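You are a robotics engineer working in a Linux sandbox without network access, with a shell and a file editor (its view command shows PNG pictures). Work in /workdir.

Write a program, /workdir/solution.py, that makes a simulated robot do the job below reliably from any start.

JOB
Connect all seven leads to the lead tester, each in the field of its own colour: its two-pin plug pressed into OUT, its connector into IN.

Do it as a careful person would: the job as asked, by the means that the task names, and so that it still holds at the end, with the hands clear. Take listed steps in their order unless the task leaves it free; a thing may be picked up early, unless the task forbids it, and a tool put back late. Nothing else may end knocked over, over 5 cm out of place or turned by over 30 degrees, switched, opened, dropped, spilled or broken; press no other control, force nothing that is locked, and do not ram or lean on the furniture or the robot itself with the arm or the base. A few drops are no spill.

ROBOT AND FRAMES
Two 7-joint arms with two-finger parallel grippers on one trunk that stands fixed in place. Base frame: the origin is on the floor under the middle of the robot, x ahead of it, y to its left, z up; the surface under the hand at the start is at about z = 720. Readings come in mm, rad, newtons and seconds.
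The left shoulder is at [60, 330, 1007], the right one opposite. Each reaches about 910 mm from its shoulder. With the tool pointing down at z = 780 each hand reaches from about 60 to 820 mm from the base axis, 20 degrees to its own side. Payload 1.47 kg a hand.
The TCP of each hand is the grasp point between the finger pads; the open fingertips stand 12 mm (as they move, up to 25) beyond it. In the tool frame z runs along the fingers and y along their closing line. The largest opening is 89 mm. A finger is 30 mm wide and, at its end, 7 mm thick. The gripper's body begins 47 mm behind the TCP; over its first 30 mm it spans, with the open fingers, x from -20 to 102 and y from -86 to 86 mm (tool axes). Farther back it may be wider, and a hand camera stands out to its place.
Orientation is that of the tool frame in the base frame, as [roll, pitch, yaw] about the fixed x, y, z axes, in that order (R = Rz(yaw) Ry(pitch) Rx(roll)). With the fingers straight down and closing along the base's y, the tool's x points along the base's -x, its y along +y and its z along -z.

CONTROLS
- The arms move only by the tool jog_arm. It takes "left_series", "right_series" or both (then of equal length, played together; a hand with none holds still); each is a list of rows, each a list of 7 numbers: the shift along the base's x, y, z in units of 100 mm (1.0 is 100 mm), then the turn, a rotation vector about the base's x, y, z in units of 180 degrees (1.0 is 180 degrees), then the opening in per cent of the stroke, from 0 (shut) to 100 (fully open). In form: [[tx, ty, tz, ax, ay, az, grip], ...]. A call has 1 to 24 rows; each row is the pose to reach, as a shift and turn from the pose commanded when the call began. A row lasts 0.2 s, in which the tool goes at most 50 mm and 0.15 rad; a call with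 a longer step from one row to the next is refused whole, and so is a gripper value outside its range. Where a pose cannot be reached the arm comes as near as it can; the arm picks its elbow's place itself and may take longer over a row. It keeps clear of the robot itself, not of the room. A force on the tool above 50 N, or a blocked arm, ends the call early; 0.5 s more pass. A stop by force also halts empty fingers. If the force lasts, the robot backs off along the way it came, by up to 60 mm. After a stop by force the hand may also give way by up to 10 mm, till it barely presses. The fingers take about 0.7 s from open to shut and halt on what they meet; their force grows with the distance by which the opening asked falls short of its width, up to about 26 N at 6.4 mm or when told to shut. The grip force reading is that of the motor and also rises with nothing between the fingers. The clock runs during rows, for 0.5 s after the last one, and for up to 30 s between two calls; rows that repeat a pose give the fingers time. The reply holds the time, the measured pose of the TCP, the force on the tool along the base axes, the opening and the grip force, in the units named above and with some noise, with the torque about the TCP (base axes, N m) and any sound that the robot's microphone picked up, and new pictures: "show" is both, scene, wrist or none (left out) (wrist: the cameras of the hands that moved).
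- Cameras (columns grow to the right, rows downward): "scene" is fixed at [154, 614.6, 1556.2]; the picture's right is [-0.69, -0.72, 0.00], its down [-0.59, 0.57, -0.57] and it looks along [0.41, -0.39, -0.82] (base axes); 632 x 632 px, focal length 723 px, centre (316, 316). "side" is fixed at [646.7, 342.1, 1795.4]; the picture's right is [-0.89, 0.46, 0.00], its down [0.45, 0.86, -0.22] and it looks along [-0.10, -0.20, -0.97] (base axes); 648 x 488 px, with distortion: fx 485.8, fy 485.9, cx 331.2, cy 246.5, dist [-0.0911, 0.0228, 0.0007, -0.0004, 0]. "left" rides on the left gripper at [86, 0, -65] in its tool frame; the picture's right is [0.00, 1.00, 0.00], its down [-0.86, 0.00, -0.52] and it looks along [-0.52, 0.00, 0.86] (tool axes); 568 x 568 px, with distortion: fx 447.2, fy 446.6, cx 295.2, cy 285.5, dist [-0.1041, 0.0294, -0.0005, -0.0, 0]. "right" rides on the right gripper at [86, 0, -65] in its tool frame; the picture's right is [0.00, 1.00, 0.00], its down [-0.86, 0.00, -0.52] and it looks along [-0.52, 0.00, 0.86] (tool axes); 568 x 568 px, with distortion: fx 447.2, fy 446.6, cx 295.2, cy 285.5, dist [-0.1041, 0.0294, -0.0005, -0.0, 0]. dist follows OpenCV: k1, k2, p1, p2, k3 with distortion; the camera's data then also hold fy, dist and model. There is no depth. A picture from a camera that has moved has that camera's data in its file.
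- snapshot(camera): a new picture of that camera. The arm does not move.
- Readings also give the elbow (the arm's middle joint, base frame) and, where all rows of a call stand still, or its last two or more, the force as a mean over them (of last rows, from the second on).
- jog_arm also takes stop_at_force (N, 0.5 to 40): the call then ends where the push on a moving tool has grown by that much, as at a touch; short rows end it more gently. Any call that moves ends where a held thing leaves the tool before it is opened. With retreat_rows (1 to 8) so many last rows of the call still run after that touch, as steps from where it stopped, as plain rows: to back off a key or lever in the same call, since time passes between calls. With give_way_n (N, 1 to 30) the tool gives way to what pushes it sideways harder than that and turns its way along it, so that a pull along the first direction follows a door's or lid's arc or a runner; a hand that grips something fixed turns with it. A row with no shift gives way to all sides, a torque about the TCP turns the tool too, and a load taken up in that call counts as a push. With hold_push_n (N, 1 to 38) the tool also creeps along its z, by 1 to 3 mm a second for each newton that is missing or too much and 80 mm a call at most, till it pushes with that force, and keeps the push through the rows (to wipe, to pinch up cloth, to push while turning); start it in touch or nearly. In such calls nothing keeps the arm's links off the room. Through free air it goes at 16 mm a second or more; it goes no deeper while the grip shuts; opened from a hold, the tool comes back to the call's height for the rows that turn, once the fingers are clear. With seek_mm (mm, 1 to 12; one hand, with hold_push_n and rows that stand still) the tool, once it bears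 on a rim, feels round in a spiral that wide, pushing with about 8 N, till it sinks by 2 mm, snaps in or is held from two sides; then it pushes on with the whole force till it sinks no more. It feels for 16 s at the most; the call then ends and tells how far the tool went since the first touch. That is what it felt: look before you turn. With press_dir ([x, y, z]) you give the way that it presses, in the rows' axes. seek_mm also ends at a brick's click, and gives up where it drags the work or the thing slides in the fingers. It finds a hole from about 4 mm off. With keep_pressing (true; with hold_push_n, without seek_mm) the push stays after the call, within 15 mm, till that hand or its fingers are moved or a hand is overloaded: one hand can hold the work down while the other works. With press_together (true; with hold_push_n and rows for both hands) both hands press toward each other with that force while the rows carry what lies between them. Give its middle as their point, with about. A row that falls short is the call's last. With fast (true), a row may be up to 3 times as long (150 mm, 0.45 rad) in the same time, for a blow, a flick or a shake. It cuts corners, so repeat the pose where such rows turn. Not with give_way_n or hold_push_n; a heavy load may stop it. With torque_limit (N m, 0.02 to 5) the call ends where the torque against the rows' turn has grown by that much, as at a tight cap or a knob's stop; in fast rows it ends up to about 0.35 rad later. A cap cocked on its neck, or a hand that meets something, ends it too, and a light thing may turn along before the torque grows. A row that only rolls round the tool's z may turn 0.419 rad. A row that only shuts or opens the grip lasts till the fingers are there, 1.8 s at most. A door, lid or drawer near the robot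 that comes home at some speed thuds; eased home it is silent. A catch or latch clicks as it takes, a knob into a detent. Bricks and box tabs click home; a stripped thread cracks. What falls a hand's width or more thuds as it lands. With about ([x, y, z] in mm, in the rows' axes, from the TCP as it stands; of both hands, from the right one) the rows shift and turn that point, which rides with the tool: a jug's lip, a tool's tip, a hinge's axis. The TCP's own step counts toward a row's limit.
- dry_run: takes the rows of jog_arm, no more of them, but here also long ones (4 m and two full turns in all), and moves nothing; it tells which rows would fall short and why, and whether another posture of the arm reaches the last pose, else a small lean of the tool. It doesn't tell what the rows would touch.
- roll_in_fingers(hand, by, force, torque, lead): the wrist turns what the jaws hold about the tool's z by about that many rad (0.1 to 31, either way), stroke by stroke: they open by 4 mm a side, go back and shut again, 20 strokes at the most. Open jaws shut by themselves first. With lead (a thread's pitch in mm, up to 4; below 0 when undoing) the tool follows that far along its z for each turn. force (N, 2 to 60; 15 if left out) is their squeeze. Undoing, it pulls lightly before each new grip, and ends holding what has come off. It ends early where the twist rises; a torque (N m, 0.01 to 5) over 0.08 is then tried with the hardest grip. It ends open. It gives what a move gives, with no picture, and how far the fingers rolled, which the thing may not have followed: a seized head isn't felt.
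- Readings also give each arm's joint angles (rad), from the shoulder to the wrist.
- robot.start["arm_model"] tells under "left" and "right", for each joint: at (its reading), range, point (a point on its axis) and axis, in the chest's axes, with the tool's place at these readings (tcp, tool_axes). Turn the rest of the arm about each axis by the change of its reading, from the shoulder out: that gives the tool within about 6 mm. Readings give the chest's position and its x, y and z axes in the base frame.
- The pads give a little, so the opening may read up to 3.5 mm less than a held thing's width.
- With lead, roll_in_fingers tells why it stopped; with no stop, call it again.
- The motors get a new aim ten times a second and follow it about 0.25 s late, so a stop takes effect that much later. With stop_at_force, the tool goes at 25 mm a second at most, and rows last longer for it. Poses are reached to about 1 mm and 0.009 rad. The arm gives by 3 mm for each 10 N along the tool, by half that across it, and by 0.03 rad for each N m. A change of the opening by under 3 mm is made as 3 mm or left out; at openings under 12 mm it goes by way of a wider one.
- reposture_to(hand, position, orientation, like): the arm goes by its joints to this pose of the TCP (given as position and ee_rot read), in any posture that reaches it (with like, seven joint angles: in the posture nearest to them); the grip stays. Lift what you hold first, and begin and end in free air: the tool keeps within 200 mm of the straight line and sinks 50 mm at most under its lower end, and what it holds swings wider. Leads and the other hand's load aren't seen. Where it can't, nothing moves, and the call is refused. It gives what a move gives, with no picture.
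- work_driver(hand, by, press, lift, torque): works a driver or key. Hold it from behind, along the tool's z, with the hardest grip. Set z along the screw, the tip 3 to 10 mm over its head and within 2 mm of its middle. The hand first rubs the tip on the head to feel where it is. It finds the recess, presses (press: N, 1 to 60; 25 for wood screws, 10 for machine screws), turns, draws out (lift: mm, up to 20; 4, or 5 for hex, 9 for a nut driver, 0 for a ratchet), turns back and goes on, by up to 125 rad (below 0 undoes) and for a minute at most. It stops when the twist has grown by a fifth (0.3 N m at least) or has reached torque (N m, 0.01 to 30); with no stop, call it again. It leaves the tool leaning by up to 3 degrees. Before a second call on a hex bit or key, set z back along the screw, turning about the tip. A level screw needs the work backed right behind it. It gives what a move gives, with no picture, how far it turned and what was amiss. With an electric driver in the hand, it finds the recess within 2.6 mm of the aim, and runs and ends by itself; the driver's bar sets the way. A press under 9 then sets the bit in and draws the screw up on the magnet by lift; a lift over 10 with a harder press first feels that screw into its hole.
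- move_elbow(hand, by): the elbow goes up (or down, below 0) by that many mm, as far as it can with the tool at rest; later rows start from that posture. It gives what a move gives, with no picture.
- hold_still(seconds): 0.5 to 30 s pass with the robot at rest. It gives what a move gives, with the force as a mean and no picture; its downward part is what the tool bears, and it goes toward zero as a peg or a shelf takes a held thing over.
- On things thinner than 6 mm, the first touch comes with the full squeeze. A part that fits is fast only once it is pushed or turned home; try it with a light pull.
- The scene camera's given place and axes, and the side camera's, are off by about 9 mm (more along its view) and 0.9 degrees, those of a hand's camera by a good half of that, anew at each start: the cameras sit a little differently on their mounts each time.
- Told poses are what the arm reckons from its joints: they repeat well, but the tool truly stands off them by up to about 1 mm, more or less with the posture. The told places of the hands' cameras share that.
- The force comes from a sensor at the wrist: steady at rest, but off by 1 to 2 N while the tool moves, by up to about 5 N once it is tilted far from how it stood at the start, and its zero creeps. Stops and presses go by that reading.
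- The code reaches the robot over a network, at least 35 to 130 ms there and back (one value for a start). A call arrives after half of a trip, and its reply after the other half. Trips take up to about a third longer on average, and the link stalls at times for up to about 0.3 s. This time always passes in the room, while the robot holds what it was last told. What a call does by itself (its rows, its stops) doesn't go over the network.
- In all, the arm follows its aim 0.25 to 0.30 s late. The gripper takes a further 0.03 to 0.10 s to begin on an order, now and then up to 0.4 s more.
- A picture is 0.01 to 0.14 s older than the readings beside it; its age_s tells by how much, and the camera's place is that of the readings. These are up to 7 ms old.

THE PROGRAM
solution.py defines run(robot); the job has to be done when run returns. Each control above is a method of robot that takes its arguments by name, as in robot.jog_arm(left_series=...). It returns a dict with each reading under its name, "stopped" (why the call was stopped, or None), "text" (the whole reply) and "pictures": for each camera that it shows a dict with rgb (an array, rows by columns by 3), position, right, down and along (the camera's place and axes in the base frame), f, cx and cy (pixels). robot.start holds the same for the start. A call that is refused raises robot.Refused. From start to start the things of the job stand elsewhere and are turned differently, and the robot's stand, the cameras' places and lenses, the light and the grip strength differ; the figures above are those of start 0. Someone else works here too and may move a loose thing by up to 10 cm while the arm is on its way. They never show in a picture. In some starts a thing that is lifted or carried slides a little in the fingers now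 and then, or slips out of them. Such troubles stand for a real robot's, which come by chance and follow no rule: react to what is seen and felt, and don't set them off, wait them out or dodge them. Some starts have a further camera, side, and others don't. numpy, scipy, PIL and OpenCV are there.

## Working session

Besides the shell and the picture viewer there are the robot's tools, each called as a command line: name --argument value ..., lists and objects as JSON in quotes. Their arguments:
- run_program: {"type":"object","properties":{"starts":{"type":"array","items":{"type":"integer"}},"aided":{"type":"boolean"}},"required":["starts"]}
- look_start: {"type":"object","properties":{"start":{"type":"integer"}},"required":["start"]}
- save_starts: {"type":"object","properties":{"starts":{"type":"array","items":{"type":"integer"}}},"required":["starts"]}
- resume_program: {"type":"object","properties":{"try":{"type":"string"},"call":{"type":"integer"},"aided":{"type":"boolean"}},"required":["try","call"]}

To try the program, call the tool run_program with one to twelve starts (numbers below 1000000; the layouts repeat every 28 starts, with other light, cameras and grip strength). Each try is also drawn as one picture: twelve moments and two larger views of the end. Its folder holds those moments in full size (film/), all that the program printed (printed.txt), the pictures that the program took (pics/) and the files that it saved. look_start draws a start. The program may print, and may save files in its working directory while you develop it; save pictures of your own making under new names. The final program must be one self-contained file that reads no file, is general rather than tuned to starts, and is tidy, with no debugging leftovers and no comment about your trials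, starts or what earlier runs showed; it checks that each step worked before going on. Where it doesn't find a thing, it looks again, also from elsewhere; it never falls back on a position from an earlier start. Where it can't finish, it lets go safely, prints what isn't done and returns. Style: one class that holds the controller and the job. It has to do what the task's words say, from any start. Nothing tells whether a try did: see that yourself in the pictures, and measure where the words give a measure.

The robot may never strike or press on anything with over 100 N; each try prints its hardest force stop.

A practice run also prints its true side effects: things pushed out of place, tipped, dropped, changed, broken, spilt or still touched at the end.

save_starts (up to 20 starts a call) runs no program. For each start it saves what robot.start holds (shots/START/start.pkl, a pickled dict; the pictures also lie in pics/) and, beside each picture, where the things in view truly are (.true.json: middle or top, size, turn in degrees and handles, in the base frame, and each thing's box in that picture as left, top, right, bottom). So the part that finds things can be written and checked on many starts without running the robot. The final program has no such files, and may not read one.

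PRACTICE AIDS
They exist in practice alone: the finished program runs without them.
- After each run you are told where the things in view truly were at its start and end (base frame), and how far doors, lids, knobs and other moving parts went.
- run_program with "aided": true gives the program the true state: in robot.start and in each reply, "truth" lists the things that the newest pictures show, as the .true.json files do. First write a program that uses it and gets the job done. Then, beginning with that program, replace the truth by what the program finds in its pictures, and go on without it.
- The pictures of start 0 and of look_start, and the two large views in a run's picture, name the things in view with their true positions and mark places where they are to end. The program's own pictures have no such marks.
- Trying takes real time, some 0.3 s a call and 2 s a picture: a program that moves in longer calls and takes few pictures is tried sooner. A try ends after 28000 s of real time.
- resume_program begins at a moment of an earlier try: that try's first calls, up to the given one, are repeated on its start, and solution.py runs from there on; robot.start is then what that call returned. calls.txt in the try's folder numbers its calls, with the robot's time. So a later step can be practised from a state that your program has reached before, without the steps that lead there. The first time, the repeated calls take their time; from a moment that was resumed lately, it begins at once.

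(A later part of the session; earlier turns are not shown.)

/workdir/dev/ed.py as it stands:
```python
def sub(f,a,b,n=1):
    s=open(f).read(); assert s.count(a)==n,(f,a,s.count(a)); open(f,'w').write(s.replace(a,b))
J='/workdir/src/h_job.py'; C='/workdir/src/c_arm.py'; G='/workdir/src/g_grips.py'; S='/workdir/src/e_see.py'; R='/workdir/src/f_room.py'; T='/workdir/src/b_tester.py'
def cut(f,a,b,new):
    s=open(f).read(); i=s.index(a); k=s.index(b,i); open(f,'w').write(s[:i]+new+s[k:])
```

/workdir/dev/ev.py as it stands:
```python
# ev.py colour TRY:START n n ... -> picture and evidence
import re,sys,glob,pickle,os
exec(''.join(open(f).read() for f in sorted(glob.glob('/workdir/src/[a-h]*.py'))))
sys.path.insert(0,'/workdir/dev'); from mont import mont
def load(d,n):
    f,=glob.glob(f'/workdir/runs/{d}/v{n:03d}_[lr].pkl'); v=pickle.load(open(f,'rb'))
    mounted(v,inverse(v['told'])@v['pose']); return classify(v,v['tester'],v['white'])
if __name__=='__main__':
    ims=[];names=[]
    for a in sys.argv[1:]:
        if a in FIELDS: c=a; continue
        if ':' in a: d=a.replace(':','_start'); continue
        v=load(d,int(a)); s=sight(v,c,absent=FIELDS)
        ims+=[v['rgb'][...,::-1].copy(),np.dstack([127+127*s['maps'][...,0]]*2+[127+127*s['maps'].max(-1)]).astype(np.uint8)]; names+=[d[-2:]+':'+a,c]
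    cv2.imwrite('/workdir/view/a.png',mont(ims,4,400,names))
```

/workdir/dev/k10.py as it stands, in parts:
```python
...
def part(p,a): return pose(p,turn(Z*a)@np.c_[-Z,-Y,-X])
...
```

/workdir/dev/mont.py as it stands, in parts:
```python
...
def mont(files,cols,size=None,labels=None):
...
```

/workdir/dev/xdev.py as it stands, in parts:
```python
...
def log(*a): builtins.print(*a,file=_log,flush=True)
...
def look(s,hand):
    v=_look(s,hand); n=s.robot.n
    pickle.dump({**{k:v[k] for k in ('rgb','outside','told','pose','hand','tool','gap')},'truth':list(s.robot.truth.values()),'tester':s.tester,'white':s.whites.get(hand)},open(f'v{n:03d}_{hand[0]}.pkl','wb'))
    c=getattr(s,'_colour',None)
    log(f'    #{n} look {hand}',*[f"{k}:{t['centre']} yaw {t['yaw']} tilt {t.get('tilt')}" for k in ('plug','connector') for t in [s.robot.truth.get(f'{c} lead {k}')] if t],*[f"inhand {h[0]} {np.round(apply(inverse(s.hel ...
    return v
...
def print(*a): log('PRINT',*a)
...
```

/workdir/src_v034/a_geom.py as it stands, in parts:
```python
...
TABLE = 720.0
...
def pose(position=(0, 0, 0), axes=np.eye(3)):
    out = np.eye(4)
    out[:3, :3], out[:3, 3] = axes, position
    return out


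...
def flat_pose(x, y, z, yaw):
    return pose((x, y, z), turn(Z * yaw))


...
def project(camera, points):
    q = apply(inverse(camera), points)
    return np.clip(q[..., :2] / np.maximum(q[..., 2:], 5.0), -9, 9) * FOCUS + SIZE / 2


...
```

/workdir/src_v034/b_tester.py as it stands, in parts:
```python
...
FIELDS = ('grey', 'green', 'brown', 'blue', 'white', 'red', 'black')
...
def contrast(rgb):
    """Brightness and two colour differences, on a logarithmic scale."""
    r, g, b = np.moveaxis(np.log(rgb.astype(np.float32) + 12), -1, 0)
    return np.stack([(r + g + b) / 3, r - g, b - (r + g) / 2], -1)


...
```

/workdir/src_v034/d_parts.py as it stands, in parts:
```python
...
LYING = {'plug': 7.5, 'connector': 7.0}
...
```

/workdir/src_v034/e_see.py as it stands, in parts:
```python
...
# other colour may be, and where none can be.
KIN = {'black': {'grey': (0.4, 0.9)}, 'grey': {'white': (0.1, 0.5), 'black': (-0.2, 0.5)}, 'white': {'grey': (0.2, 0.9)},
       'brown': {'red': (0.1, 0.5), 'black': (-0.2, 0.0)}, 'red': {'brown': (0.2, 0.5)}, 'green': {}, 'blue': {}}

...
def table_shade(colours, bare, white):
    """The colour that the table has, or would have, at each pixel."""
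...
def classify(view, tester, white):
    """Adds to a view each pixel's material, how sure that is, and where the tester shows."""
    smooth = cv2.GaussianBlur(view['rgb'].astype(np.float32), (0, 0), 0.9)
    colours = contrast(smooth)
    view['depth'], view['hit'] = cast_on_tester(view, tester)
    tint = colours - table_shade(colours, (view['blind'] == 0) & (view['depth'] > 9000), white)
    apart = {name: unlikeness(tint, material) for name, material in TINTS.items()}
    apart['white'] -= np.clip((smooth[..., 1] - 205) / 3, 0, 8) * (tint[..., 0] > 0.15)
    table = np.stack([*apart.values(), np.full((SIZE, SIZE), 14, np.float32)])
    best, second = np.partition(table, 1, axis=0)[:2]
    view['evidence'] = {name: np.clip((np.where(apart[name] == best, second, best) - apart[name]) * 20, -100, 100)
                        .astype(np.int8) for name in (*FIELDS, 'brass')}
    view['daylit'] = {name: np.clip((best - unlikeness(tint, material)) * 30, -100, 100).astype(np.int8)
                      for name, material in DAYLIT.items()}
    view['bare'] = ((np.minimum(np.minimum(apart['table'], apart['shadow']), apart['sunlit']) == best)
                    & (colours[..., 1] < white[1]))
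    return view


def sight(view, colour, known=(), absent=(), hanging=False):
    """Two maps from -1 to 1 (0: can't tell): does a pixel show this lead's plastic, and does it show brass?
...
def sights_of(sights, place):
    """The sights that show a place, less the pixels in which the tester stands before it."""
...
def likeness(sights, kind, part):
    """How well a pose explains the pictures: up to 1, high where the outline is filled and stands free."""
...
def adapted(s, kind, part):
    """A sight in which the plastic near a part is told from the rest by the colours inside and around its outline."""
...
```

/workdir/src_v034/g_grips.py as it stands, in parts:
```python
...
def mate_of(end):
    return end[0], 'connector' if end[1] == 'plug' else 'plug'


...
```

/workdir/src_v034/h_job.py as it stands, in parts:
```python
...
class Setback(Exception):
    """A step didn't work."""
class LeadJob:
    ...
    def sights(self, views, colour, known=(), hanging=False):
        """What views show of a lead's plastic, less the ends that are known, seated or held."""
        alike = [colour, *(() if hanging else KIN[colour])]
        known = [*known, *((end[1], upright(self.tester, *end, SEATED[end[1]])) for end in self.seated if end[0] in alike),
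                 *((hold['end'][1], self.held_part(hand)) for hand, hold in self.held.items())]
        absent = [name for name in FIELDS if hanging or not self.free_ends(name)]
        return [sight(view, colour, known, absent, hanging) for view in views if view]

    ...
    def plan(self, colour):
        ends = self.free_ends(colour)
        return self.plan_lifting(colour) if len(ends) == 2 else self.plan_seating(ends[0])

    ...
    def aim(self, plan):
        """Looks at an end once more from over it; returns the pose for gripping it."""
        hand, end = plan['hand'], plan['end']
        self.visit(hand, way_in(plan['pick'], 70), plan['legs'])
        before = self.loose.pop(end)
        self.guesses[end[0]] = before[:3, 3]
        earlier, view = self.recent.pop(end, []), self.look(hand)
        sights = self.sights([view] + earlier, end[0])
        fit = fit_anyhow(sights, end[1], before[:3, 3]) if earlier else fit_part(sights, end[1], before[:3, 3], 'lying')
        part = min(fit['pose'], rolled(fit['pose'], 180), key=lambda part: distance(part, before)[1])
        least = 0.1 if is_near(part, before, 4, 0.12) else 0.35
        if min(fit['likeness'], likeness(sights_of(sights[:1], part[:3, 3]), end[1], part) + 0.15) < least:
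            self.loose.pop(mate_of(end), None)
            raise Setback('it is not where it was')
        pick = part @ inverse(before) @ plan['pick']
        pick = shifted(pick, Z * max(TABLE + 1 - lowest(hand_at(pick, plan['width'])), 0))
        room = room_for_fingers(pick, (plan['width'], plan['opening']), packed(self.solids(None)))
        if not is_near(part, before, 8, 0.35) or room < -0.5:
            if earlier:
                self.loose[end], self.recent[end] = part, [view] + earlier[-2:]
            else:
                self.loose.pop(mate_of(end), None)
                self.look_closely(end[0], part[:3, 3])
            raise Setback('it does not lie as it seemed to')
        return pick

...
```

View /workdir/view/a.png

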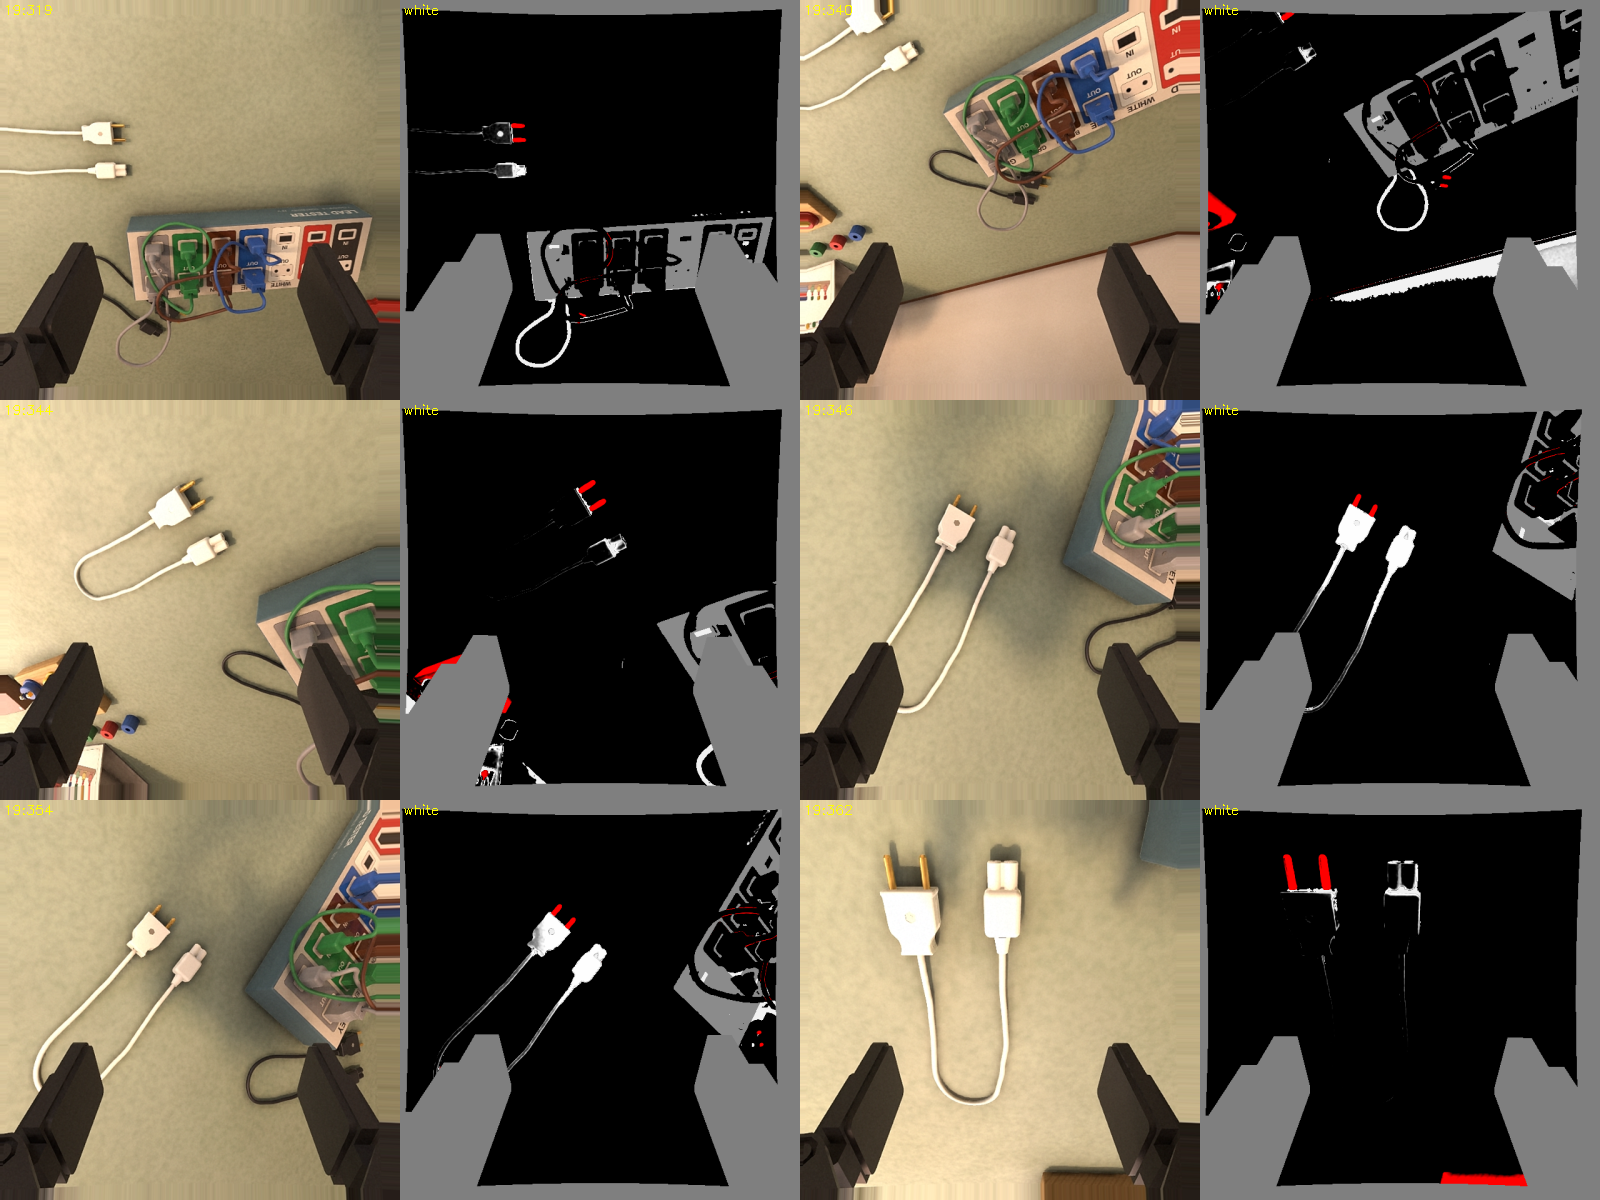

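```bash
cd /workdir; cat > dev/z6.py <<'EOF'
exec(open('/workdir/dev/ev.py').read().split("\nif __name__")[0])
np.set_printoptions(precision=2,suppress=True,linewidth=200)
def tints(v):
    smooth = cv2.GaussianBlur(v['rgb'].astype(np.float32), (0, 0), 0.9); colours=contrast(smooth)
    return smooth,colours - table_shade(colours, (v['blind'] == 0) & (v['depth'] > 9000), v['white'])
for d,c,ns in (('034_start119','white',(319,340,344,346,354,362)),('034_start105','black',(611,617,621))):
  for n in ns:
    v=load(d,n); sm,t=tints(v)
    pts={'white':[(413,-142,735),(416,-150,735),(465,-142,734),(440,-170,720)],'black':[(696,-160,735),(709,-160,735),(755,-160,734),(730,-200,720)]}[c]
    px=project(v['pose'],np.array(pts,float)).round().astype(int).clip(0,639)
    print(n,'white',v['white'],*[f"{sm[y,x].round().astype(int)}{t[y,x]}" for x,y in px])
EOF
python dev/z6.py; cat dev/hg.py | head -30
```

```text
319 white [ 5.32  0.19 -0.3 ] [255 254 226][ 0.42 -0.09  0.19] [251 246 218][ 0.38 -0.07  0.17] [254 254 222][ 0.46 -0.09  0.18] [184 167 126][-0.    0.   -0.01]
340 white [ 5.32  0.19 -0.3 ] [254 255 248][ 0.4  -0.1   0.28] [254 255 247][ 0.38 -0.1   0.27] [255 255 240][ 0.41 -0.1   0.25] [201 179 137][ 0.01  0.   -0.  ]
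344 white [ 5.32  0.19 -0.3 ] [255 255 244][ 0.39 -0.1   0.25] [255 255 242][ 0.38 -0.1   0.25] [254 254 234][ 0.43 -0.1   0.23] [198 177 135][ 0.02  0.   -0.  ]
346 white [ 5.32  0.19 -0.3 ] [255 225 195][0.54 0.06 0.07] [254 222 192][0.56 0.07 0.05] [238 205 179][0.61 0.08 0.05] [126 120  93][-0.02 -0.01 -0.01]
354 white [ 5.32  0.19 -0.3 ] [255 231 198][0.5  0.02 0.08] [253 234 200][ 0.5  -0.    0.09] [233 201 175][0.57 0.08 0.05] [149 137 104][-0.03  0.   -0.01]
362 white [ 5.32  0.19 -0.3 ] [254 254 253][ 0.36 -0.1   0.28] [255 255 255][ 0.37 -0.1   0.3 ] [254 254 251][ 0.44 -0.1   0.31] [212 190 144][ 0.03  0.   -0.  ]
611 white [ 5.15  0.02 -0.04] [67 57 51][-0.47  0.21 -0.09] [51 45 42][-0.52  0.16 -0.02] [37 34 35][-0.69  0.12  0.1 ] [ 95 102  89][0.06 0.   0.  ]
617 white [ 5.15  0.02 -0.04] [47 43 43][-0.78  0.16  0.01] [41 38 38][-0.81  0.13  0.03] [41 39 39][-0.76  0.11  0.07] [108 117 104][ 0.03 -0.   -0.  ]
621 white [ 5.15  0.02 -0.04] [70 60 54][-0.48  0.21 -0.1 ] [55 48 46][-0.52  0.17 -0.01] [39 37 37][-0.69  0.1   0.08] [101 108  94][ 0.06 -0.   -0.01]
import sys; ARG=sys.argv[1:]; __name__0=__name__; __name__='x'
exec(open('/workdir/dev/ev.py').read())
np.set_printoptions(precision=0,suppress=True)
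cases=[]
for d in sorted(glob.glob('/workdir/runs/032_start*')):
    looks=[]; states=sorted(int(re.search(r'(\d+)\.pkl',f)[1]) for f in glob.glob(d+'/state*.pkl')); seen={}
    for l in open(d+'/log.txt'):
        if l.startswith('>advance'): c=l.split()[1]
        if ' look ' in l: looks.append(int(re.search(r'#(\d+)',l)[1]))
        if l.startswith('>see_hanging'): last=l
        if "fits 3 ('hanging',)" in l and c in DAYLIT:
            m=re.search(r'like=(\S+) score=\S+ \[(.*?)\]',l); like=float(m[1]) if m else 0
            seen[c]=seen.get(c,0)+1
            if (like<0.6 and seen[c]%2) or seen[c]==1: cases.append((os.path.basename(d),c,looks[-3:],max(s for s in states if s<looks[-3]),like,np.array(m[2].split(),float) if m else None))
def one(case):
    d,c,ns,st,like,old=case
    class R: start=pickle.load(open('/workdir/shots/0/start.pkl','rb'))
    j=LeadJob(R); vars(j).update(pickle.load(open(f'/workdir/runs/{d}/state{st:03d}.pkl','rb')))
    vs=[load(d,n) for n in ns]; h=vs[2]["hand"]; hold=j.held[h]; j.held={h:hold}; j.tool=lambda hand: vs[2]['tool']; end=mate_of(hold['end'])
    fits=best_fits(j.sights(vs,c,hanging=True),[end[1]],box_points(110,130,-90,100,5)+j.hanging_place(h),2,'hanging')
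    f=fits[0] if fits else None
    return f"{d[-2:]}:{ns[0]} {c[:2]}{end[1][0]} {like:.2f}->"+(f"{f['likeness']:.2f}"+(str(f['pose'][:3,3]) if old is None or np.linalg.norm(old-f['pose'][:3,3])>2.5 else '') if f else 'none')
from multiprocessing import Pool
import __main__; __main__.one=one; one.__module__='__main__'
print(len(cases)); print(' | '.join(Pool(2).map(one,cases)))
```

```bash
cd /workdir; python - <<'EOF'
exec(open('dev/ed.py').read())
sub(S,'''    apart['white'] -= np.clip((smooth[..., 1] - 205) / 3, 0, 8) * (tint[..., 0] > 0.15)
''','''    glare = smooth[..., 1] * ((tint[..., 0] > 0.15) & (smooth.min(-1) > 150))
    apart['white'] = apart['white'] * np.clip((242 - glare) / 20, 0, 1) - np.clip((glare - 205) / 3, 0, 8)
''')
sub(S,"KIN = {'black': {'grey': (0.4, 0.9)}, 'grey': {'white': (0.1, 0.5), 'black': (-0.2, 0.5)}, 'white': {'grey': (0.2, 0.9)},\n       'brown':",
      "KIN = {'black': {'grey': (0.4, 0.9), 'brown': (-0.2, 0.8)}, 'grey': {'white': (0.1, 0.5), 'black': (-0.2, 0.5)},\n       'white': {'grey': (0.2, 0.9)}, 'brown':")
EOF
cat > dev/z7.py <<'EOF'
exec(open('/workdir/dev/ev.py').read().split("\nif __name__")[0])
cases=[]
for d in sorted(glob.glob('/workdir/runs/03[24]_start*')):
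    aim=None
    for l in open(d+'/log.txt'):
        if l.startswith('>advance'): c=l.split()[1]
        if l.startswith('STATE'): st=int(l.split()[1])
        if l.startswith('>aim'): aim=l.split()[2].strip('~')
        if aim and ' look ' in l: cases.append([os.path.basename(d),c,aim,int(re.search(r'#(\d+)',l)[1]),'ok']); aim=None
        if l.startswith('<aim SETBACK'): cases[-1][4]=l[13:25]
def one(case):
    d,c,k,n,res=case; v=load(d,n); t={x['name']:x for x in v['truth']}.get(f'{c} lead {k}')
    if not t or abs(t['centre'][2]-727.3)>1: return None
    s=sight(v,c,absent=FIELDS[:FIELDS.index(c)]); out=[]
    ps=[flat_pose(*t['centre'][:2],TABLE+LYING[k],np.radians(t['yaw']+a)) for a in (90,-90)]
    ss=sights_of([s],ps[0][:3,3])
    if not ss: return None
    L=lambda p: likeness([adapted(ss[0],k,p)],k,p)
    p=max(ps,key=L)
    return case,likeness(ss,k,p),[L(p@pose(o)) for o in ((0,0,0),(1.5,1.5,0),(0,5,0),(6,0,0),(-10,0,0),(0,12,0),(25,-25,0),(-40,25,0),(0,70,0))]
from multiprocessing import Pool
R=[r for r in Pool(2).map(one,cases) if r]
np.set_printoptions(precision=2,suppress=True,linewidth=200)
A=np.array([[r[1],*r[2]] for r in R]); print(len(R))
for q in (0,5,50,95,100): print(q,np.percentile(A,q,axis=0))
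for r in R:
    if r[1]<0.45 or r[2][0]<0.5 or r[0][4]!='ok': print(r[0],round(r[1],2),np.array(r[2]))
EOF
time python dev/z7.py 2>&1 | tail -60
```

```text
173
0 [ 0.22  0.12 -0.25 -0.59 -0.05 -0.33 -0.87 -0.91 -0.88 -0.98]
5 [ 0.52  0.48  0.07 -0.43  0.17 -0.12 -0.77 -0.86 -0.8  -0.92]
50 [ 0.77  0.81  0.71 -0.25  0.53  0.16 -0.56 -0.75 -0.52 -0.7 ]
95 [ 0.88  0.88  0.84  0.25  0.72  0.36 -0.17 -0.19 -0.22 -0.17]
100 [ 0.9   0.91  0.88  0.52  0.76  0.52  0.06 -0.05 -0.1  -0.02]
['032_start49', 'brown', 'plug', 207, 'ok'] 0.54 [ 0.48  0.78  0.11  0.16 -0.09 -0.62 -0.5  -0.76 -0.73]
['032_start50', 'red', 'plug', 614, 'it is not wh'] 0.33 [ 0.32 -0.13 -0.3   0.09 -0.23 -0.56 -0.75 -0.62 -0.72]
['032_start50', 'black', 'connector', 693, 'ok'] 0.47 [ 0.48  0.36  0.14  0.26  0.11 -0.04 -0.24 -0.41 -0.46]
['032_start54', 'black', 'connector', 676, 'it is not wh'] 0.6 [ 0.12 -0.02 -0.23  0.07 -0.14 -0.18 -0.27 -0.45 -0.28]
['032_start54', 'black', 'plug', 688, 'ok'] 0.66 [ 0.46 -0.25 -0.58 -0.05 -0.18 -0.75 -0.6  -0.87 -0.75]
['032_start56', 'brown', 'plug', 284, 'ok'] 0.31 [ 0.81  0.82 -0.1   0.66  0.18 -0.56 -0.77 -0.63 -0.25]
['032_start59', 'brown', 'plug', 549, 'it does not '] 0.63 [ 0.79  0.82 -0.24  0.63 -0.08 -0.67 -0.46 -0.63 -0.46]
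['032_start59', 'white', 'connector', 838, 'it is not wh'] 0.63 [ 0.45  0.29 -0.08  0.24  0.03 -0.11 -0.15 -0.13 -0.19]
['032_start59', 'white', 'plug', 852, 'ok'] 0.53 [ 0.4   0.32 -0.3   0.18  0.09 -0.56 -0.5  -0.76 -0.77]
['032_start59', 'black', 'connector', 1077, 'ok'] 0.38 [ 0.48  0.31 -0.12  0.38  0.08 -0.33 -0.32 -0.27 -0.41]
['032_start61', 'brown', 'plug', 247, 'ok'] 0.22 [ 0.71  0.82 -0.19  0.75  0.17 -0.49 -0.86 -0.69 -0.79]
['034_start105', 'black', 'plug', 611, 'it is not wh'] 0.62 [ 0.83  0.58 -0.33  0.55  0.31 -0.55 -0.82 -0.79 -0.74]
['034_start105', 'black', 'plug', 621, 'it is not wh'] 0.63 [ 0.86  0.63 -0.28  0.56  0.37 -0.54 -0.81 -0.79 -0.76]
['034_start105', 'black', 'plug', 631, 'it is not wh'] 0.63 [ 0.85  0.61 -0.29  0.55  0.37 -0.55 -0.82 -0.79 -0.75]
['034_start105', 'black', 'plug', 641, 'it is not wh'] 0.6 [ 0.82  0.51 -0.34  0.51  0.33 -0.54 -0.81 -0.78 -0.75]
['034_start105', 'black', 'plug', 651, 'it is not wh'] 0.61 [ 0.84  0.47 -0.29  0.55  0.38 -0.52 -0.79 -0.77 -0.74]
['034_start105', 'black', 'plug', 661, 'it is not wh'] 0.62 [ 0.82  0.53 -0.32  0.54  0.36 -0.56 -0.81 -0.78 -0.73]
['034_start105', 'black', 'plug', 684, 'it is not wh'] 0.63 [ 0.83  0.6  -0.32  0.56  0.35 -0.58 -0.81 -0.78 -0.76]
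['034_start105', 'black', 'plug', 694, 'it is not wh'] 0.59 [ 0.83  0.57 -0.28  0.56  0.31 -0.55 -0.8  -0.79 -0.77]
['034_start105', 'black', 'plug', 704, 'it is not wh'] 0.63 [ 0.83  0.61 -0.31  0.59  0.36 -0.55 -0.8  -0.78 -0.75]
['034_start105', 'black', 'plug', 714, 'it is not wh'] 0.63 [ 0.83  0.61 -0.34  0.55  0.36 -0.53 -0.81 -0.79 -0.76]
['034_start105', 'black', 'plug', 724, 'it is not wh'] 0.62 [ 0.83  0.57 -0.32  0.56  0.3  -0.57 -0.81 -0.79 -0.76]
['034_start105', 'black', 'plug', 734, 'it is not wh'] 0.6 [ 0.8   0.46 -0.32  0.53  0.31 -0.56 -0.81 -0.79 -0.75]
['034_start105', 'black', 'plug', 757, 'it is not wh'] 0.62 [ 0.86  0.68 -0.32  0.55  0.36 -0.51 -0.79 -0.78 -0.76]
['034_start105', 'black', 'plug', 767, 'it is not wh'] 0.62 [ 0.83  0.61 -0.29  0.56  0.31 -0.56 -0.82 -0.79 -0.76]
['034_start105', 'black', 'plug', 777, 'it is not wh'] 0.62 [ 0.83  0.47 -0.31  0.55  0.32 -0.52 -0.8  -0.78 -0.74]
['034_start105', 'black', 'plug', 787, 'it is not wh'] 0.62 [ 0.82  0.56 -0.33  0.53  0.32 -0.53 -0.82 -0.78 -0.76]
['034_start105', 'black', 'plug', 797, 'it is not wh'] 0.61 [ 0.81  0.5  -0.33  0.57  0.33 -0.56 -0.82 -0.78 -0.72]
['034_start105', 'black', 'plug', 807, 'it is not wh'] 0.63 [ 0.84  0.66 -0.35  0.55  0.33 -0.59 -0.81 -0.79 -0.75]
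['034_start114', 'brown', 'plug', 211, 'ok'] 0.49 [ 0.46 -0.22 -0.54  0.12  0.19 -0.68 -0.83 -0.8  -0.95]
['034_start119', 'white', 'connector', 362, 'it is not wh'] 0.77 [ 0.74  0.73  0.17  0.75  0.1  -0.22 -0.37 -0.33 -0.28]
['034_start119', 'white', 'connector', 395, 'it is not wh'] 0.8 [ 0.75  0.75  0.16  0.74  0.07 -0.22 -0.38 -0.36 -0.3 ]
['034_start119', 'black', 'connector', 623, 'it does not '] 0.8 [ 0.74  0.68 -0.18  0.72  0.1  -0.33 -0.18 -0.21 -0.18]
['034_start119', 'white', 'connector', 787, 'it is not wh'] 0.65 [ 0.62  0.71  0.52  0.53  0.21  0.06 -0.05 -0.18 -0.19]
['034_start120', 'black', 'plug', 485, 'it does not '] 0.81 [ 0.67  0.72 -0.24  0.53 -0.07 -0.65 -0.79 -0.37 -0.72]
['034_start124', 'brown', 'plug', 180, 'ok'] 0.32 [ 0.32  0.82  0.34  0.21 -0.32 -0.53 -0.64 -0.57 -0.71]
['034_start124', 'black', 'plug', 468, 'ok'] 0.58 [ 0.37  0.35 -0.38  0.13 -0.13 -0.6  -0.74 -0.57 -0.8 ]
real	1m37.784s
user	3m8.460s
sys	0m2.610s
```

```bash
cd /workdir; python - <<'EOF'
exec(open('dev/ed.py').read())
sub(J,'''            self.loose.pop(mate_of(end), None)
            raise Setback('it is not where it was')
''','''            part = before
            if likeness([adapted(s, end[1], part) for s in sights_of(sights[:1], part[:3, 3])], end[1], part) < 0.6:
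                self.loose.pop(mate_of(end), None)
                self.failed_picks.append(plan['pick'])
                raise Setback('it is not where it was')
''')
EOF
grep -h -o "heard: [a-z ,]*" runs/0{28,29,30,31,32,34}_*/log.txt | sed 's/ stop.*//; s/ hardest.*//' | sort | uniq -c | sort -rn; for f in runs/0{28,29,30,31,32,34}_*/log.txt; do awk -v f=$f '/^>(pull_out|press_in|gather|catch|put_down|aim|locate|plough|shift_grip)/{c=$1} /heard:.*pop/{print f,c,$1}' $f; done
```

```text
    603 heard: snap
      9 heard: thud
      7 heard: pop
      3 heard: thud, thud
runs/030_start11/log.txt >pull_out #569
runs/032_start51/log.txt >pull_out #222
runs/032_start57/log.txt >pull_out #606
runs/032_start59/log.txt >pull_out #236
runs/032_start59/log.txt >pull_out #694
runs/034_start105/log.txt >pull_out #153
runs/034_start122/log.txt >pull_out #881
```

```bash
cd /workdir; P=1 W=200 E=110 python dev/sg.py 034 105 108 136;  echo; P=1 W=200 E=110 python dev/sg.py 034 122 812 866; cat dev/ih.py
```

```text
 108l(527.5,34.9,980.1) 109l(528.2,34.9,1011.8) 110repl(202.3,417.8,1121.1) 111r(514.6,-23.6,828.6)g20.7 112r(544.5,-30.8,828.3)
>press_in right
>line_up right 113LOOKr 114r(543.2,-30.4,826.1) 115r(533.2,-25.2,811.3) «the right tool went since the first touch: [-10.1, 4.9, -10.1] row 2 (right hand): it sank and bears again, or» 116r(533.1,-25.5,834.8)g21.2
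>line_up right 117LOOKr
>plough right ((0,72),(0,-13),(0,0),(16,0),(-16,0),(0,0),(0,18)) 118r(546.4,43.6,829.7) 119r(546.2,43.9,818.6) «row 9 (right hand): touch» 120r(546.1,42.3,819.5) 121r(562.2,39.3,820.9) 122r(540.3,-44.0,820.6) 123r(544.1,-29.8,820.8) 124r(560.0,-34.8,821.0) 125r(527.8,-27.3,820.5) 126r(544.3,-30.8,820.4) 127r(548.4,-12.2,820.1) 128r(543.2,-30.6,825.4) 129r(533.3,-26.0,801.8) «the right tool went since the first touch: [-9.8, 4.1, -17.1] row 2 (right hand): it sank and bears again, or »
>shift_grip right 130r(533.0,-26.0,801.7)g28.7 131r(547.1,-31.6,810.5) 132r(547.0,-31.7,811.3)g13.9
<shift_grip SETBACK the fingers have not got it
<press_in SETBACK the fingers have not got it 133r(547.0,-31.7,811.3)g22.8 134r(509.3,-22.8,849.4) 135r(469.7,-21.8,980.7) 136r(469.8,-21.7,980.9)
>locate grey

 812l(562.3,208.6,806.1)g36.7 813l(524.7,205.3,845.4) 814l(525.2,205.2,845.7) 815l(524.7,205.5,1036.1) 816repl(202.6,417.1,1121.4) 817r(500.1,202.0,826.3)g20.7
>press_in right
>line_up right 818LOOKr P[578,210,785] y96 t0 C[525,206,809] y96 t2 inhand r [-2 -1 -3]; 819r(501.1,201.9,822.9) 820r(493.2,196.6,817.4)F2,-3,9 «the right tool went since the first touch: [-7.8, -5.8, -0.8]» 821r(487.7,198.6,833.9)
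>line_up right 822LOOKr P[578,210,785] y96 t0 C[513,201,818] y92 t4 inhand r [-4 -1 -3];
>plough right ((0,72),(0,-13),(0,0),(16,0),(-16,0),(0,0),(0,18)) 823r(482.4,221.8,827.5) 824r(482.3,222.3,817.9) «row 7 (right hand): touch» 825r(482.4,222.6,820.2) 826r(498.1,223.2,819.9) 827r(501.1,188.5,819.7) 828r(500.5,202.7,819.7) 829r(516.8,203.4,820.2) 830r(485.0,199.6,819.7) 831r(500.1,202.1,819.5) 832r(498.6,220.0,820.1) 833r(498.5,202.6,823.5) 834r(488.1,201.6,810.5)F-2,-1,3 «the right tool went since the first touch: [-12.0, -1.1, -7.0] row 2 (right hand): it sank and bears again, or» 835r(488.3,201.1,834.1)
>line_up right 836LOOKr P[578,210,785] y96 t0 C[516,204,821] y95 t15 inhand r [-3 -1 -4];
>plough right ((-30,72),(-30,0),(36,0),(0,0),(0,20),(0,-13)) 837r(482.0,222.3,826.1) 838r(482.3,222.7,815.9) «row 8 (right hand): touch» 839r(482.0,221.7,817.5) 840r(468.4,220.6,818.2) 841r(470.8,198.7,817.7) 842r(534.4,206.4,817.4)F-3,-1,0 843r(501.7,201.5,818.5) 844r(498.7,222.2,818.3) 845r(501.9,187.9,817.4) 846r(500.8,201.8,824.1) 847r(499.8,197.1,813.2)F-1,-2,8 «the right tool went since the first touch: [-0.5, -5.7, -3.9]» 848r(498.9,196.8,830.3)
>line_up right 849LOOKr P[578,210,785] y96 t0 C[528,200,817] y93 t24 inhand r [-4 -1 -7];
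>plough right ((16,72),(16,-13),(-16,-13),(-16,20)) 850r(482.2,222.1,824.2) 851r(482.8,222.1,813.8) «row 8 (right hand): touch» 852r(481.7,221.8,816.0) 853r(514.5,225.7,815.8) 854r(517.1,190.2,815.2) 855r(485.5,187.3,816.2) 856r(482.6,220.8,815.1) 857r(500.6,202.0,825.8) 858r(495.7,198.9,799.0) «the right tool went since the first touch: [-5.6, -3.1, -13.9] row 2 (right hand): it sank and bears again, or»
>shift_grip right 859r(495.8,198.9,798.8)g29.2 860r(502.8,202.5,808.5) 861r(502.8,202.6,808.7)g2.4
<shift_grip SETBACK the fingers have not got it
<press_in SETBACK the fingers have not got it 862r(503.1,202.0,808.6)g11.6 863r(463.6,197.4,847.3) 864r(424.5,198.1,980.0) «heard: thud» 865r(424.0,197.7,980.8)
>locate black 866r(423.8,197.6,1011.9)
# first looks over a socket: in-hand truth and outcome
import re,sys,glob
t=sys.argv[1]
for d in sorted(glob.glob(f'runs/{t}_start*'),key=lambda d:int(d.split('start')[1])):
    L=open(d+'/log.txt').read().split('\n'); out=[]
    for i,l in enumerate(L):
        if l.startswith('>line_up'):
            h=l.split()[1]; k=next(x for x in L[i:] if ' look ' in x)
            res=next(x for x in L[i:] if 'first touch' in x or 'heard' in x)
            n=re.search(r'#(\d+)',k)[1]
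            m=re.search(r'inhand %s \[(.*?)\]'%h[0],k)
            tl=re.findall(r'(plug|connector):\[(.*?)\] yaw (\S+) tilt (\S+)',k)
            tl=[x for x in tl if 795<float(x[1].split(',')[2])<830]
            went=re.search(r'first touch: \[(.*?)\]',res)
            out.append(f"{n}{tl[0][0][0]+':t'+str(round(float(tl[0][3]))) if tl else ''}{'['+','.join(str(int(float(x))) for x in m[1].split())+']' if m else ''}"+('+' if 'snap' in res else ' MISS('+(went[1].replace(' ','') if went else '')+')'))
    print(d.split('_')[1],' '.join(out))
```

save_starts --starts '[200,201,202,203,204,205,206,207,208,209,210,211,212,213,214,215,216,217,218,219]'

```text
shots/200: start.pkl, pics/000_scene.true.json, pics/000_right.true.json, pics/000_left.true.json, pics/000_side.true.json
shots/201: start.pkl, pics/000_scene.true.json, pics/000_right.true.json, pics/000_left.true.json, pics/000_side.true.json
shots/202: start.pkl, pics/000_scene.true.json, pics/000_right.true.json, pics/000_left.true.json, pics/000_side.true.json
shots/203: start.pkl, pics/000_scene.true.json, pics/000_right.true.json, pics/000_left.true.json, pics/000_side.true.json
shots/204: start.pkl, pics/000_scene.true.json, pics/000_right.true.json, pics/000_left.true.json, pics/000_side.true.json
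shots/205: start.pkl, pics/000_scene.true.json, pics/000_right.true.json, pics/000_left.true.json, pics/000_side.true.json
shots/206: start.pkl, pics/000_scene.true.json, pics/000_right.true.json, pics/000_left.true.json, pics/000_side.true.json
shots/207: start.pkl, pics/000_scene.true.json, pics/000_right.true.json, pics/000_left.true.json, pics/000_side.true.json
shots/208: start.pkl, pics/000_scene.true.json, pics/000_right.true.json, pics/000_left.true.json, pics/000_side.true.json
shots/209: start.pkl, pics/000_scene.true.json, pics/000_right.true.json, pics/000_left.true.json, pics/000_side.true.json
shots/210: start.pkl, pics/000_scene.true.json, pics/000_right.true.json, pics/000_left.true.json, pics/000_side.true.json
shots/211: start.pkl, pics/000_scene.true.json, pics/000_right.true.json, pics/000_left.true.json, pics/000_side.true.json
shots/212: start.pkl, pics/000_scene.true.json, pics/000_right.true.json, pics/000_left.true.json, pics/000_side.true.json
shots/213: start.pkl, pics/000_scene.true.json, pics/000_right.true.json, pics/000_left.true.json, pics/000_side.true.json
shots/214: start.pkl, pics/000_scene.true.json, pics/000_right.true.json, pics/000_left.true.json, pics/000_side.true.json
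shots/215: start.pkl, pics/000_scene.true.json, pics/000_right.true.json, pics/000_left.true.json, pics/000_side.true.json
shots/216: start.pkl, pics/000_scene.true.json, pics/000_right.true.json, pics/000_left.true.json, pics/000_side.true.json
shots/217: start.pkl, pics/000_scene.true.json, pics/000_right.true.json, pics/000_left.true.json, pics/000_side.true.json
shots/218: start.pkl, pics/000_scene.true.json, pics/000_right.true.json, pics/000_left.true.json, pics/000_side.true.json
shots/219: start.pkl, pics/000_scene.true.json, pics/000_right.true.json, pics/000_left.true.json, pics/000_side.true.json
```

```bash
ls /workdir/shots/200 /workdir/shots/200/pics
```

```text
/workdir/shots/200:
pics
start.pkl

/workdir/shots/200/pics:
000_left.json
000_left.png
000_left.true.json
000_right.json
000_right.png
000_right.true.json
000_scene.json
000_scene.png
000_scene.true.json
000_side.json
000_side.png
000_side.true.json
```

```bash
cd /workdir; cat > dev/z8.py <<'EOF'
import sys,cv2,numpy as np,pickle,os
sys.path.insert(0,'/workdir/dev'); from mont import mont
ims=[];names=[]
for n in map(int,sys.argv[1:]):
    s=pickle.load(open(f'/workdir/shots/{n}/start.pkl','rb')); o=[]
    for h in ('left','right'):
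        a=s['pictures'][h]['rgb']; f=a.astype(np.float32); g=f.mean(-1)
        noise=np.median(np.abs(g-cv2.blur(g,(3,3)))); sharp=np.percentile(np.abs(cv2.Laplacian(cv2.GaussianBlur(g,(0,0),0.8),cv2.CV_32F)),99.5)
        o.append(f"{np.median(f[:330].reshape(-1,3),0).round().astype(int)} n{noise:.1f} s{sharp:.0f} clip{(a.max(-1)>250).mean()*100:.0f}")
    print(n,*o); ims.append(a[...,::-1].copy()); names.append(str(n))
cv2.imwrite('/workdir/view/a.png',mont(ims,5,260,names))
EOF
python dev/z8.py $(seq 200 219)
```

```text
200 [80 91 83] n0.5 s26 clip0 [142 151 132] n0.7 s26 clip1
201 [135 138 118] n0.7 s39 clip0 [171 177 148] n0.6 s34 clip2
202 [122 122 106] n1.3 s25 clip2 [126 133 115] n0.5 s28 clip0
203 [84 89 76] n1.1 s23 clip0 [139 140 113] n0.8 s22 clip0
204 [106 115  95] n1.0 s17 clip0 [132 146 124] n0.7 s32 clip0
205 [109 107  88] n1.3 s22 clip0 [166 169 138] n1.0 s31 clip1
206 [103 100  86] n1.1 s34 clip0 [158 160 133] n0.9 s36 clip0
207 [87 94 83] n0.8 s14 clip0 [129 136 119] n0.9 s30 clip1
208 [105 109  91] n0.6 s13 clip0 [139 146 122] n0.6 s36 clip0
209 [ 99 103  89] n0.8 s24 clip0 [142 148 128] n1.3 s35 clip0
210 [89 89 80] n1.3 s29 clip0 [128 131 111] n1.1 s22 clip0
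211 [108 115  99] n1.0 s44 clip0 [169 172 140] n1.3 s29 clip1
212 [108 111  97] n0.6 s44 clip0 [157 165 143] n1.0 s23 clip0
213 [84 89 81] n1.3 s36 clip0 [106 118  96] n1.3 s26 clip0
214 [92 93 85] n0.8 s18 clip0 [134 138 118] n0.6 s28 clip0
215 [130 147 135] n1.0 s31 clip0 [144 159 143] n0.8 s38 clip0
216 [113 124 114] n0.6 s41 clip0 [125 132 114] n1.3 s29 clip0
217 [104 114 104] n0.5 s21 clip0 [139 153 132] n0.6 s28 clip0
218 [ 90 101  92] n1.2 s24 clip0 [110 122 105] n1.0 s36 clip0
219 [83 84 73] n0.7 s27 clip0 [109 114  98] n0.6 s34 clip0
```

View /workdir/view/a.png

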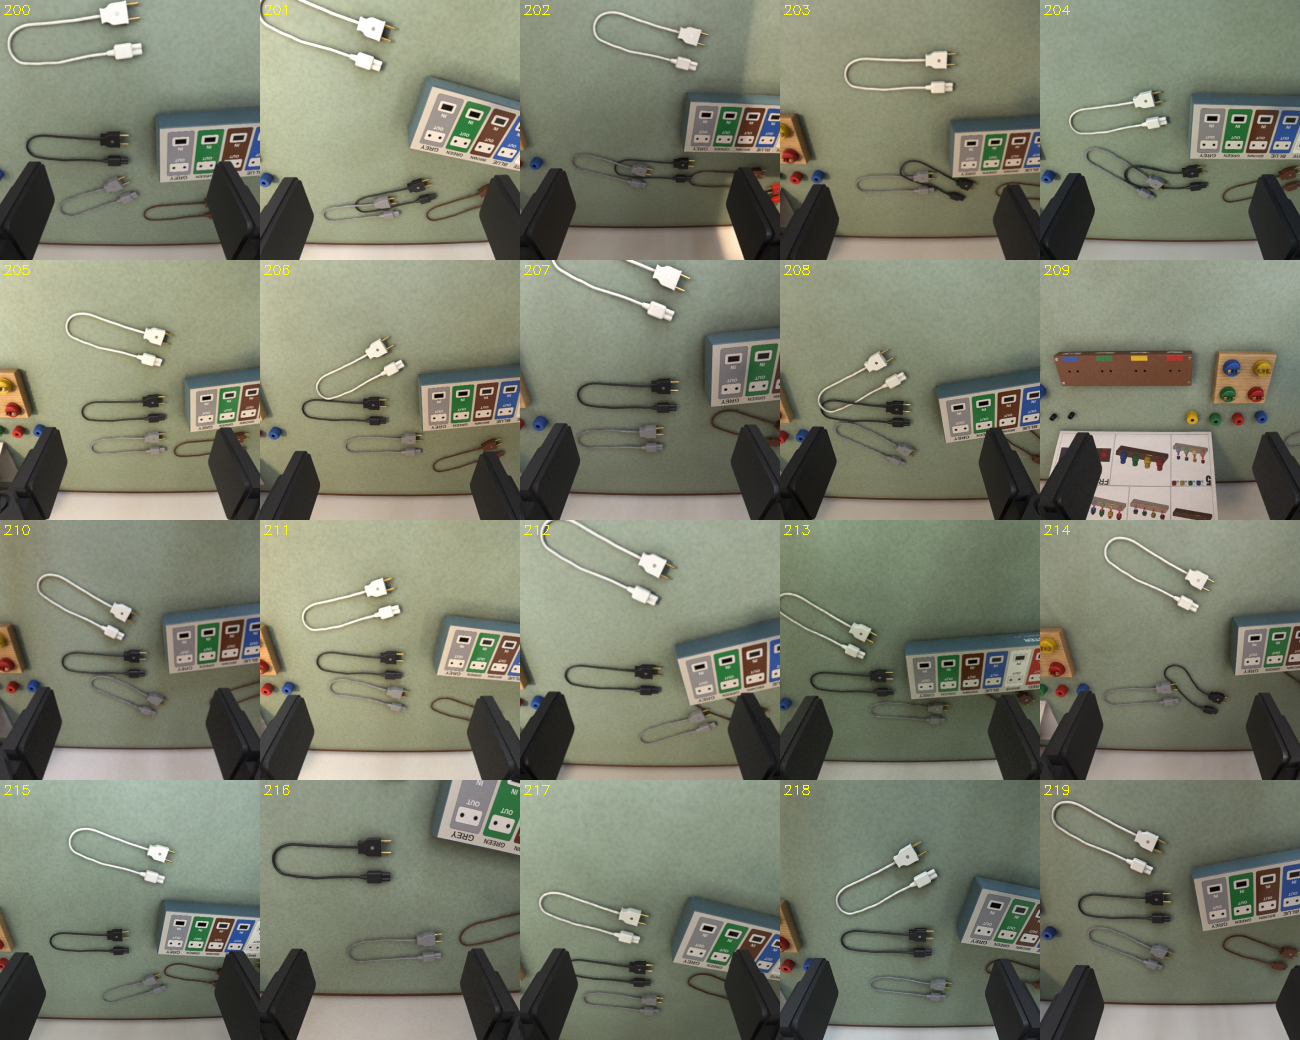

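```bash
cd /workdir; python - <<'EOF'
import glob,pickle,numpy as np
np.set_printoptions(precision=2,suppress=True)
out={}
for d in sorted(glob.glob('runs/0[23]?_start*')):
    fs=sorted(glob.glob(d+'/state*.pkl'))
    for f in fs[::-1][:1]:
        try: w=pickle.load(open(f,'rb')).get('whites')
        except Exception: w=None
        if w: out[int(d.split('start')[1])]=(w['left']+w['right'])/2
for n,w in sorted(out.items(),key=lambda x:x[1][2]): print(n,w,end=' | ')
EOF
```

```text
119 [ 5.29  0.16 -0.25] | 8 [ 5.01  0.11 -0.23] | 54 [ 5.04  0.13 -0.23] | 51 [ 5.18  0.12 -0.22] | 118 [ 5.03  0.14 -0.22] | 124 [ 5.13  0.11 -0.21] | 17 [ 5.23  0.09 -0.21] | 11 [ 5.06  0.11 -0.2 ] | 3 [ 5.07  0.1  -0.2 ] | 55 [ 5.19  0.11 -0.2 ] | 107 [ 5.01  0.11 -0.19] | 4 [ 5.19  0.1  -0.19] | 0 [ 5.24  0.11 -0.18] | 57 [ 5.33  0.09 -0.18] | 9 [ 4.97  0.11 -0.18] | 2 [ 5.1   0.07 -0.18] | 48 [ 5.07  0.06 -0.17] | 61 [ 5.11  0.11 -0.16] | 50 [ 5.13  0.09 -0.16] | 5 [ 5.02  0.07 -0.15] | 49 [ 5.2   0.1  -0.15] | 121 [ 5.08  0.07 -0.14] | 1 [ 5.1   0.07 -0.14] | 53 [ 5.14  0.08 -0.14] | 13 [ 5.06  0.09 -0.14] | 52 [ 5.    0.08 -0.13] | 56 [ 5.32  0.06 -0.12] | 18 [ 5.05  0.05 -0.12] | 123 [ 4.94  0.06 -0.12] | 114 [ 5.17  0.07 -0.12] | 15 [ 5.21  0.08 -0.11] | 120 [ 5.2   0.03 -0.11] | 12 [ 5.15  0.05 -0.1 ] | 14 [ 5.14  0.05 -0.1 ] | 16 [ 5.15  0.07 -0.1 ] | 128 [ 4.95  0.05 -0.09] | 19 [ 4.97  0.05 -0.09] | 59 [ 4.99  0.05 -0.08] | 10 [ 5.18  0.05 -0.08] | 7 [ 5.13  0.07 -0.08] | 122 [ 5.11  0.04 -0.07] | 20 [ 5.1   0.04 -0.07] | 116 [ 5.19  0.05 -0.06] | 6 [ 5.06  0.02 -0.06] | 105 [ 5.08  0.03 -0.05] | 
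```

```bash
cd /workdir; W=220 E=110 python dev/sg.py 034 128 406 470 | cut -c1-520
```

```text
 406r(396,87,980)
>let_go
>aim plan(left plug~ pick [817. 230. 749.6] x=[26 -72 64] z=[22 -61 -77] grip [-20.4 0. 22.1] x=[77 0 64] z=[64 0 -77] w=28.0 cost=9.2) 408r(396,87,1012) 409repr(203,-418,1121) 410l(817,231,820) 411LOOKl P[825,212,727] y169 t90 C[877,204,727] y169 t90; 412l(818,230,773)g50.4 413l(818,230,750) 414l(819,230,751)g19.7 415l(818,230,749)g28.3 416l(807,263,792) 417l(807,263,792)
>locate red 418l(777,150,1026) 419LOOKl P[830,193,727] y-170 t90 C[876,201,727] y177 t90; 420l(730,344,1016) 421LOOKl
fits 2 () pfit(like=0.62 score=2227 [830.3 192.8 727.5] x=[18 -98 0] z=[0 0 100]) pfit(like=0.60 score=2233 [830.3 192.8 727.5] x=[18 -98 0] z=[0 0 100])
>look_closely red [830.3 192.8 727.5] 422l(777,153,911) 423LOOKl 424l(746,297,871) 425LOOKl
fits 2 () pfit(like=0.76 score=2158 [829.7 192.7 727.5] x=[18 -98 0] z=[0 0 100]) pfit(like=0.75 score=2167 [829.6 192.7 727.5] x=[18 -98 0] z=[0 0 100])
fits 2 () cfit(like=0.74 score=1844 [875.5 200.7 727.] x=[-6 -100 0] z=[0 0 100]) cfit(like=0.64 score=1851 [875.5 200.7 727.] x=[-6 -100 0] z=[0 0 100])
>aim plan(left plug~ pick [821. 211.2 749.6] x=[33 -69 64] z=[27 -58 -77] grip [-20.4 0. 22.1] x=[77 0 64] z=[64 0 -77] w=28.0 cost=6.7) 426l(821,210,817) 427LOOKl 428l(821,211,776)g42.5 429l(821,211,749) 430l(821,211,750)g29.5 431l(508,255,1159) 432l(340,250,1141) 434l(399,20,772) 435l(399,19,750) «row 3 (left hand): touch» 436l(399,19,749)g37.9 437l(388,54,791) 438l(348,54,981) 439l(348,53,981)
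>look_closely red [404.7 -0.2 727.4] 440l(437,-67,908) 441LOOKl P[431,34,737] y22 t100 C[415,252,727] y166 t90; 442l(394,83,906) 443LOOKl
fits 2 () pfit(like=0.82 score=2068 [428.9 33. 737.5] x=[23 -97 12] z=[-70 -8 71]) pfit(like=0.82 score=2065 [429.1 33.2 736.9] x=[23 -97 13] z=[69 7 -72])
fits 2 ()
>aim plan(left plug pick [414.8 54.3 755.6] x=[-17 -58 79] z=[43 -77 -47] grip [-21.8 0. 22.6] x=[62 0 79] z=[79 0 -62] w=28.0 cost=6.4) 444l(394,83,1034) 445repl(389,47,1038) 446l(390,47,820)F1,3,1 447LOOKl 448l(405,52,779)F1,3,1g42.0 449l(415,54,755)F1,3,1 450l(415,54,755)F1,3,1g29.5 451l(428,58,1160) 452l(442,60,1160)
>put_down left 453l(363,151,1097) 454l(414,-41,772) 455l(415,-41,756) «row 3 (left hand): touch» 456l(415,-40,756)g37.9 457l(402,1,790) 458l(363,2,979) 459l(362,2,980)
>look_closely red [420.7 -61.7 733.4] 460l(362,1,1013) 461repl(429,-97,1025) 462l(441,-112,921) 463LOOKl P[417,-55,727] y9 t90 C[317,136,727] y-167 t90; 464l(401,36,903) 465LOOKl
fits 2 () pfit(like=0.86 score=2117 [416.2 -54.9 727.5] x=[16 -99 0] z=[0 0 100]) pfit(like=0.84 score=2130 [416.2 -54.9 727.5] x=[16 -99 0] z=[0 0 100])
fits 2 ()
>aim plan(left plug pick [412.8 -33.2 746.4] x=[8 -49 87] z=[14 -86 -50] grip [-22. 0. 18.9] x=[50 0 87] z=[87 0 -50] w=28.0 cost=1.6) 466l(414,-34,816) 467LOOKl 468l(413,-33,772)g41.5 469l(413,-34,746) 470l(413,-34,746)g28.1
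```

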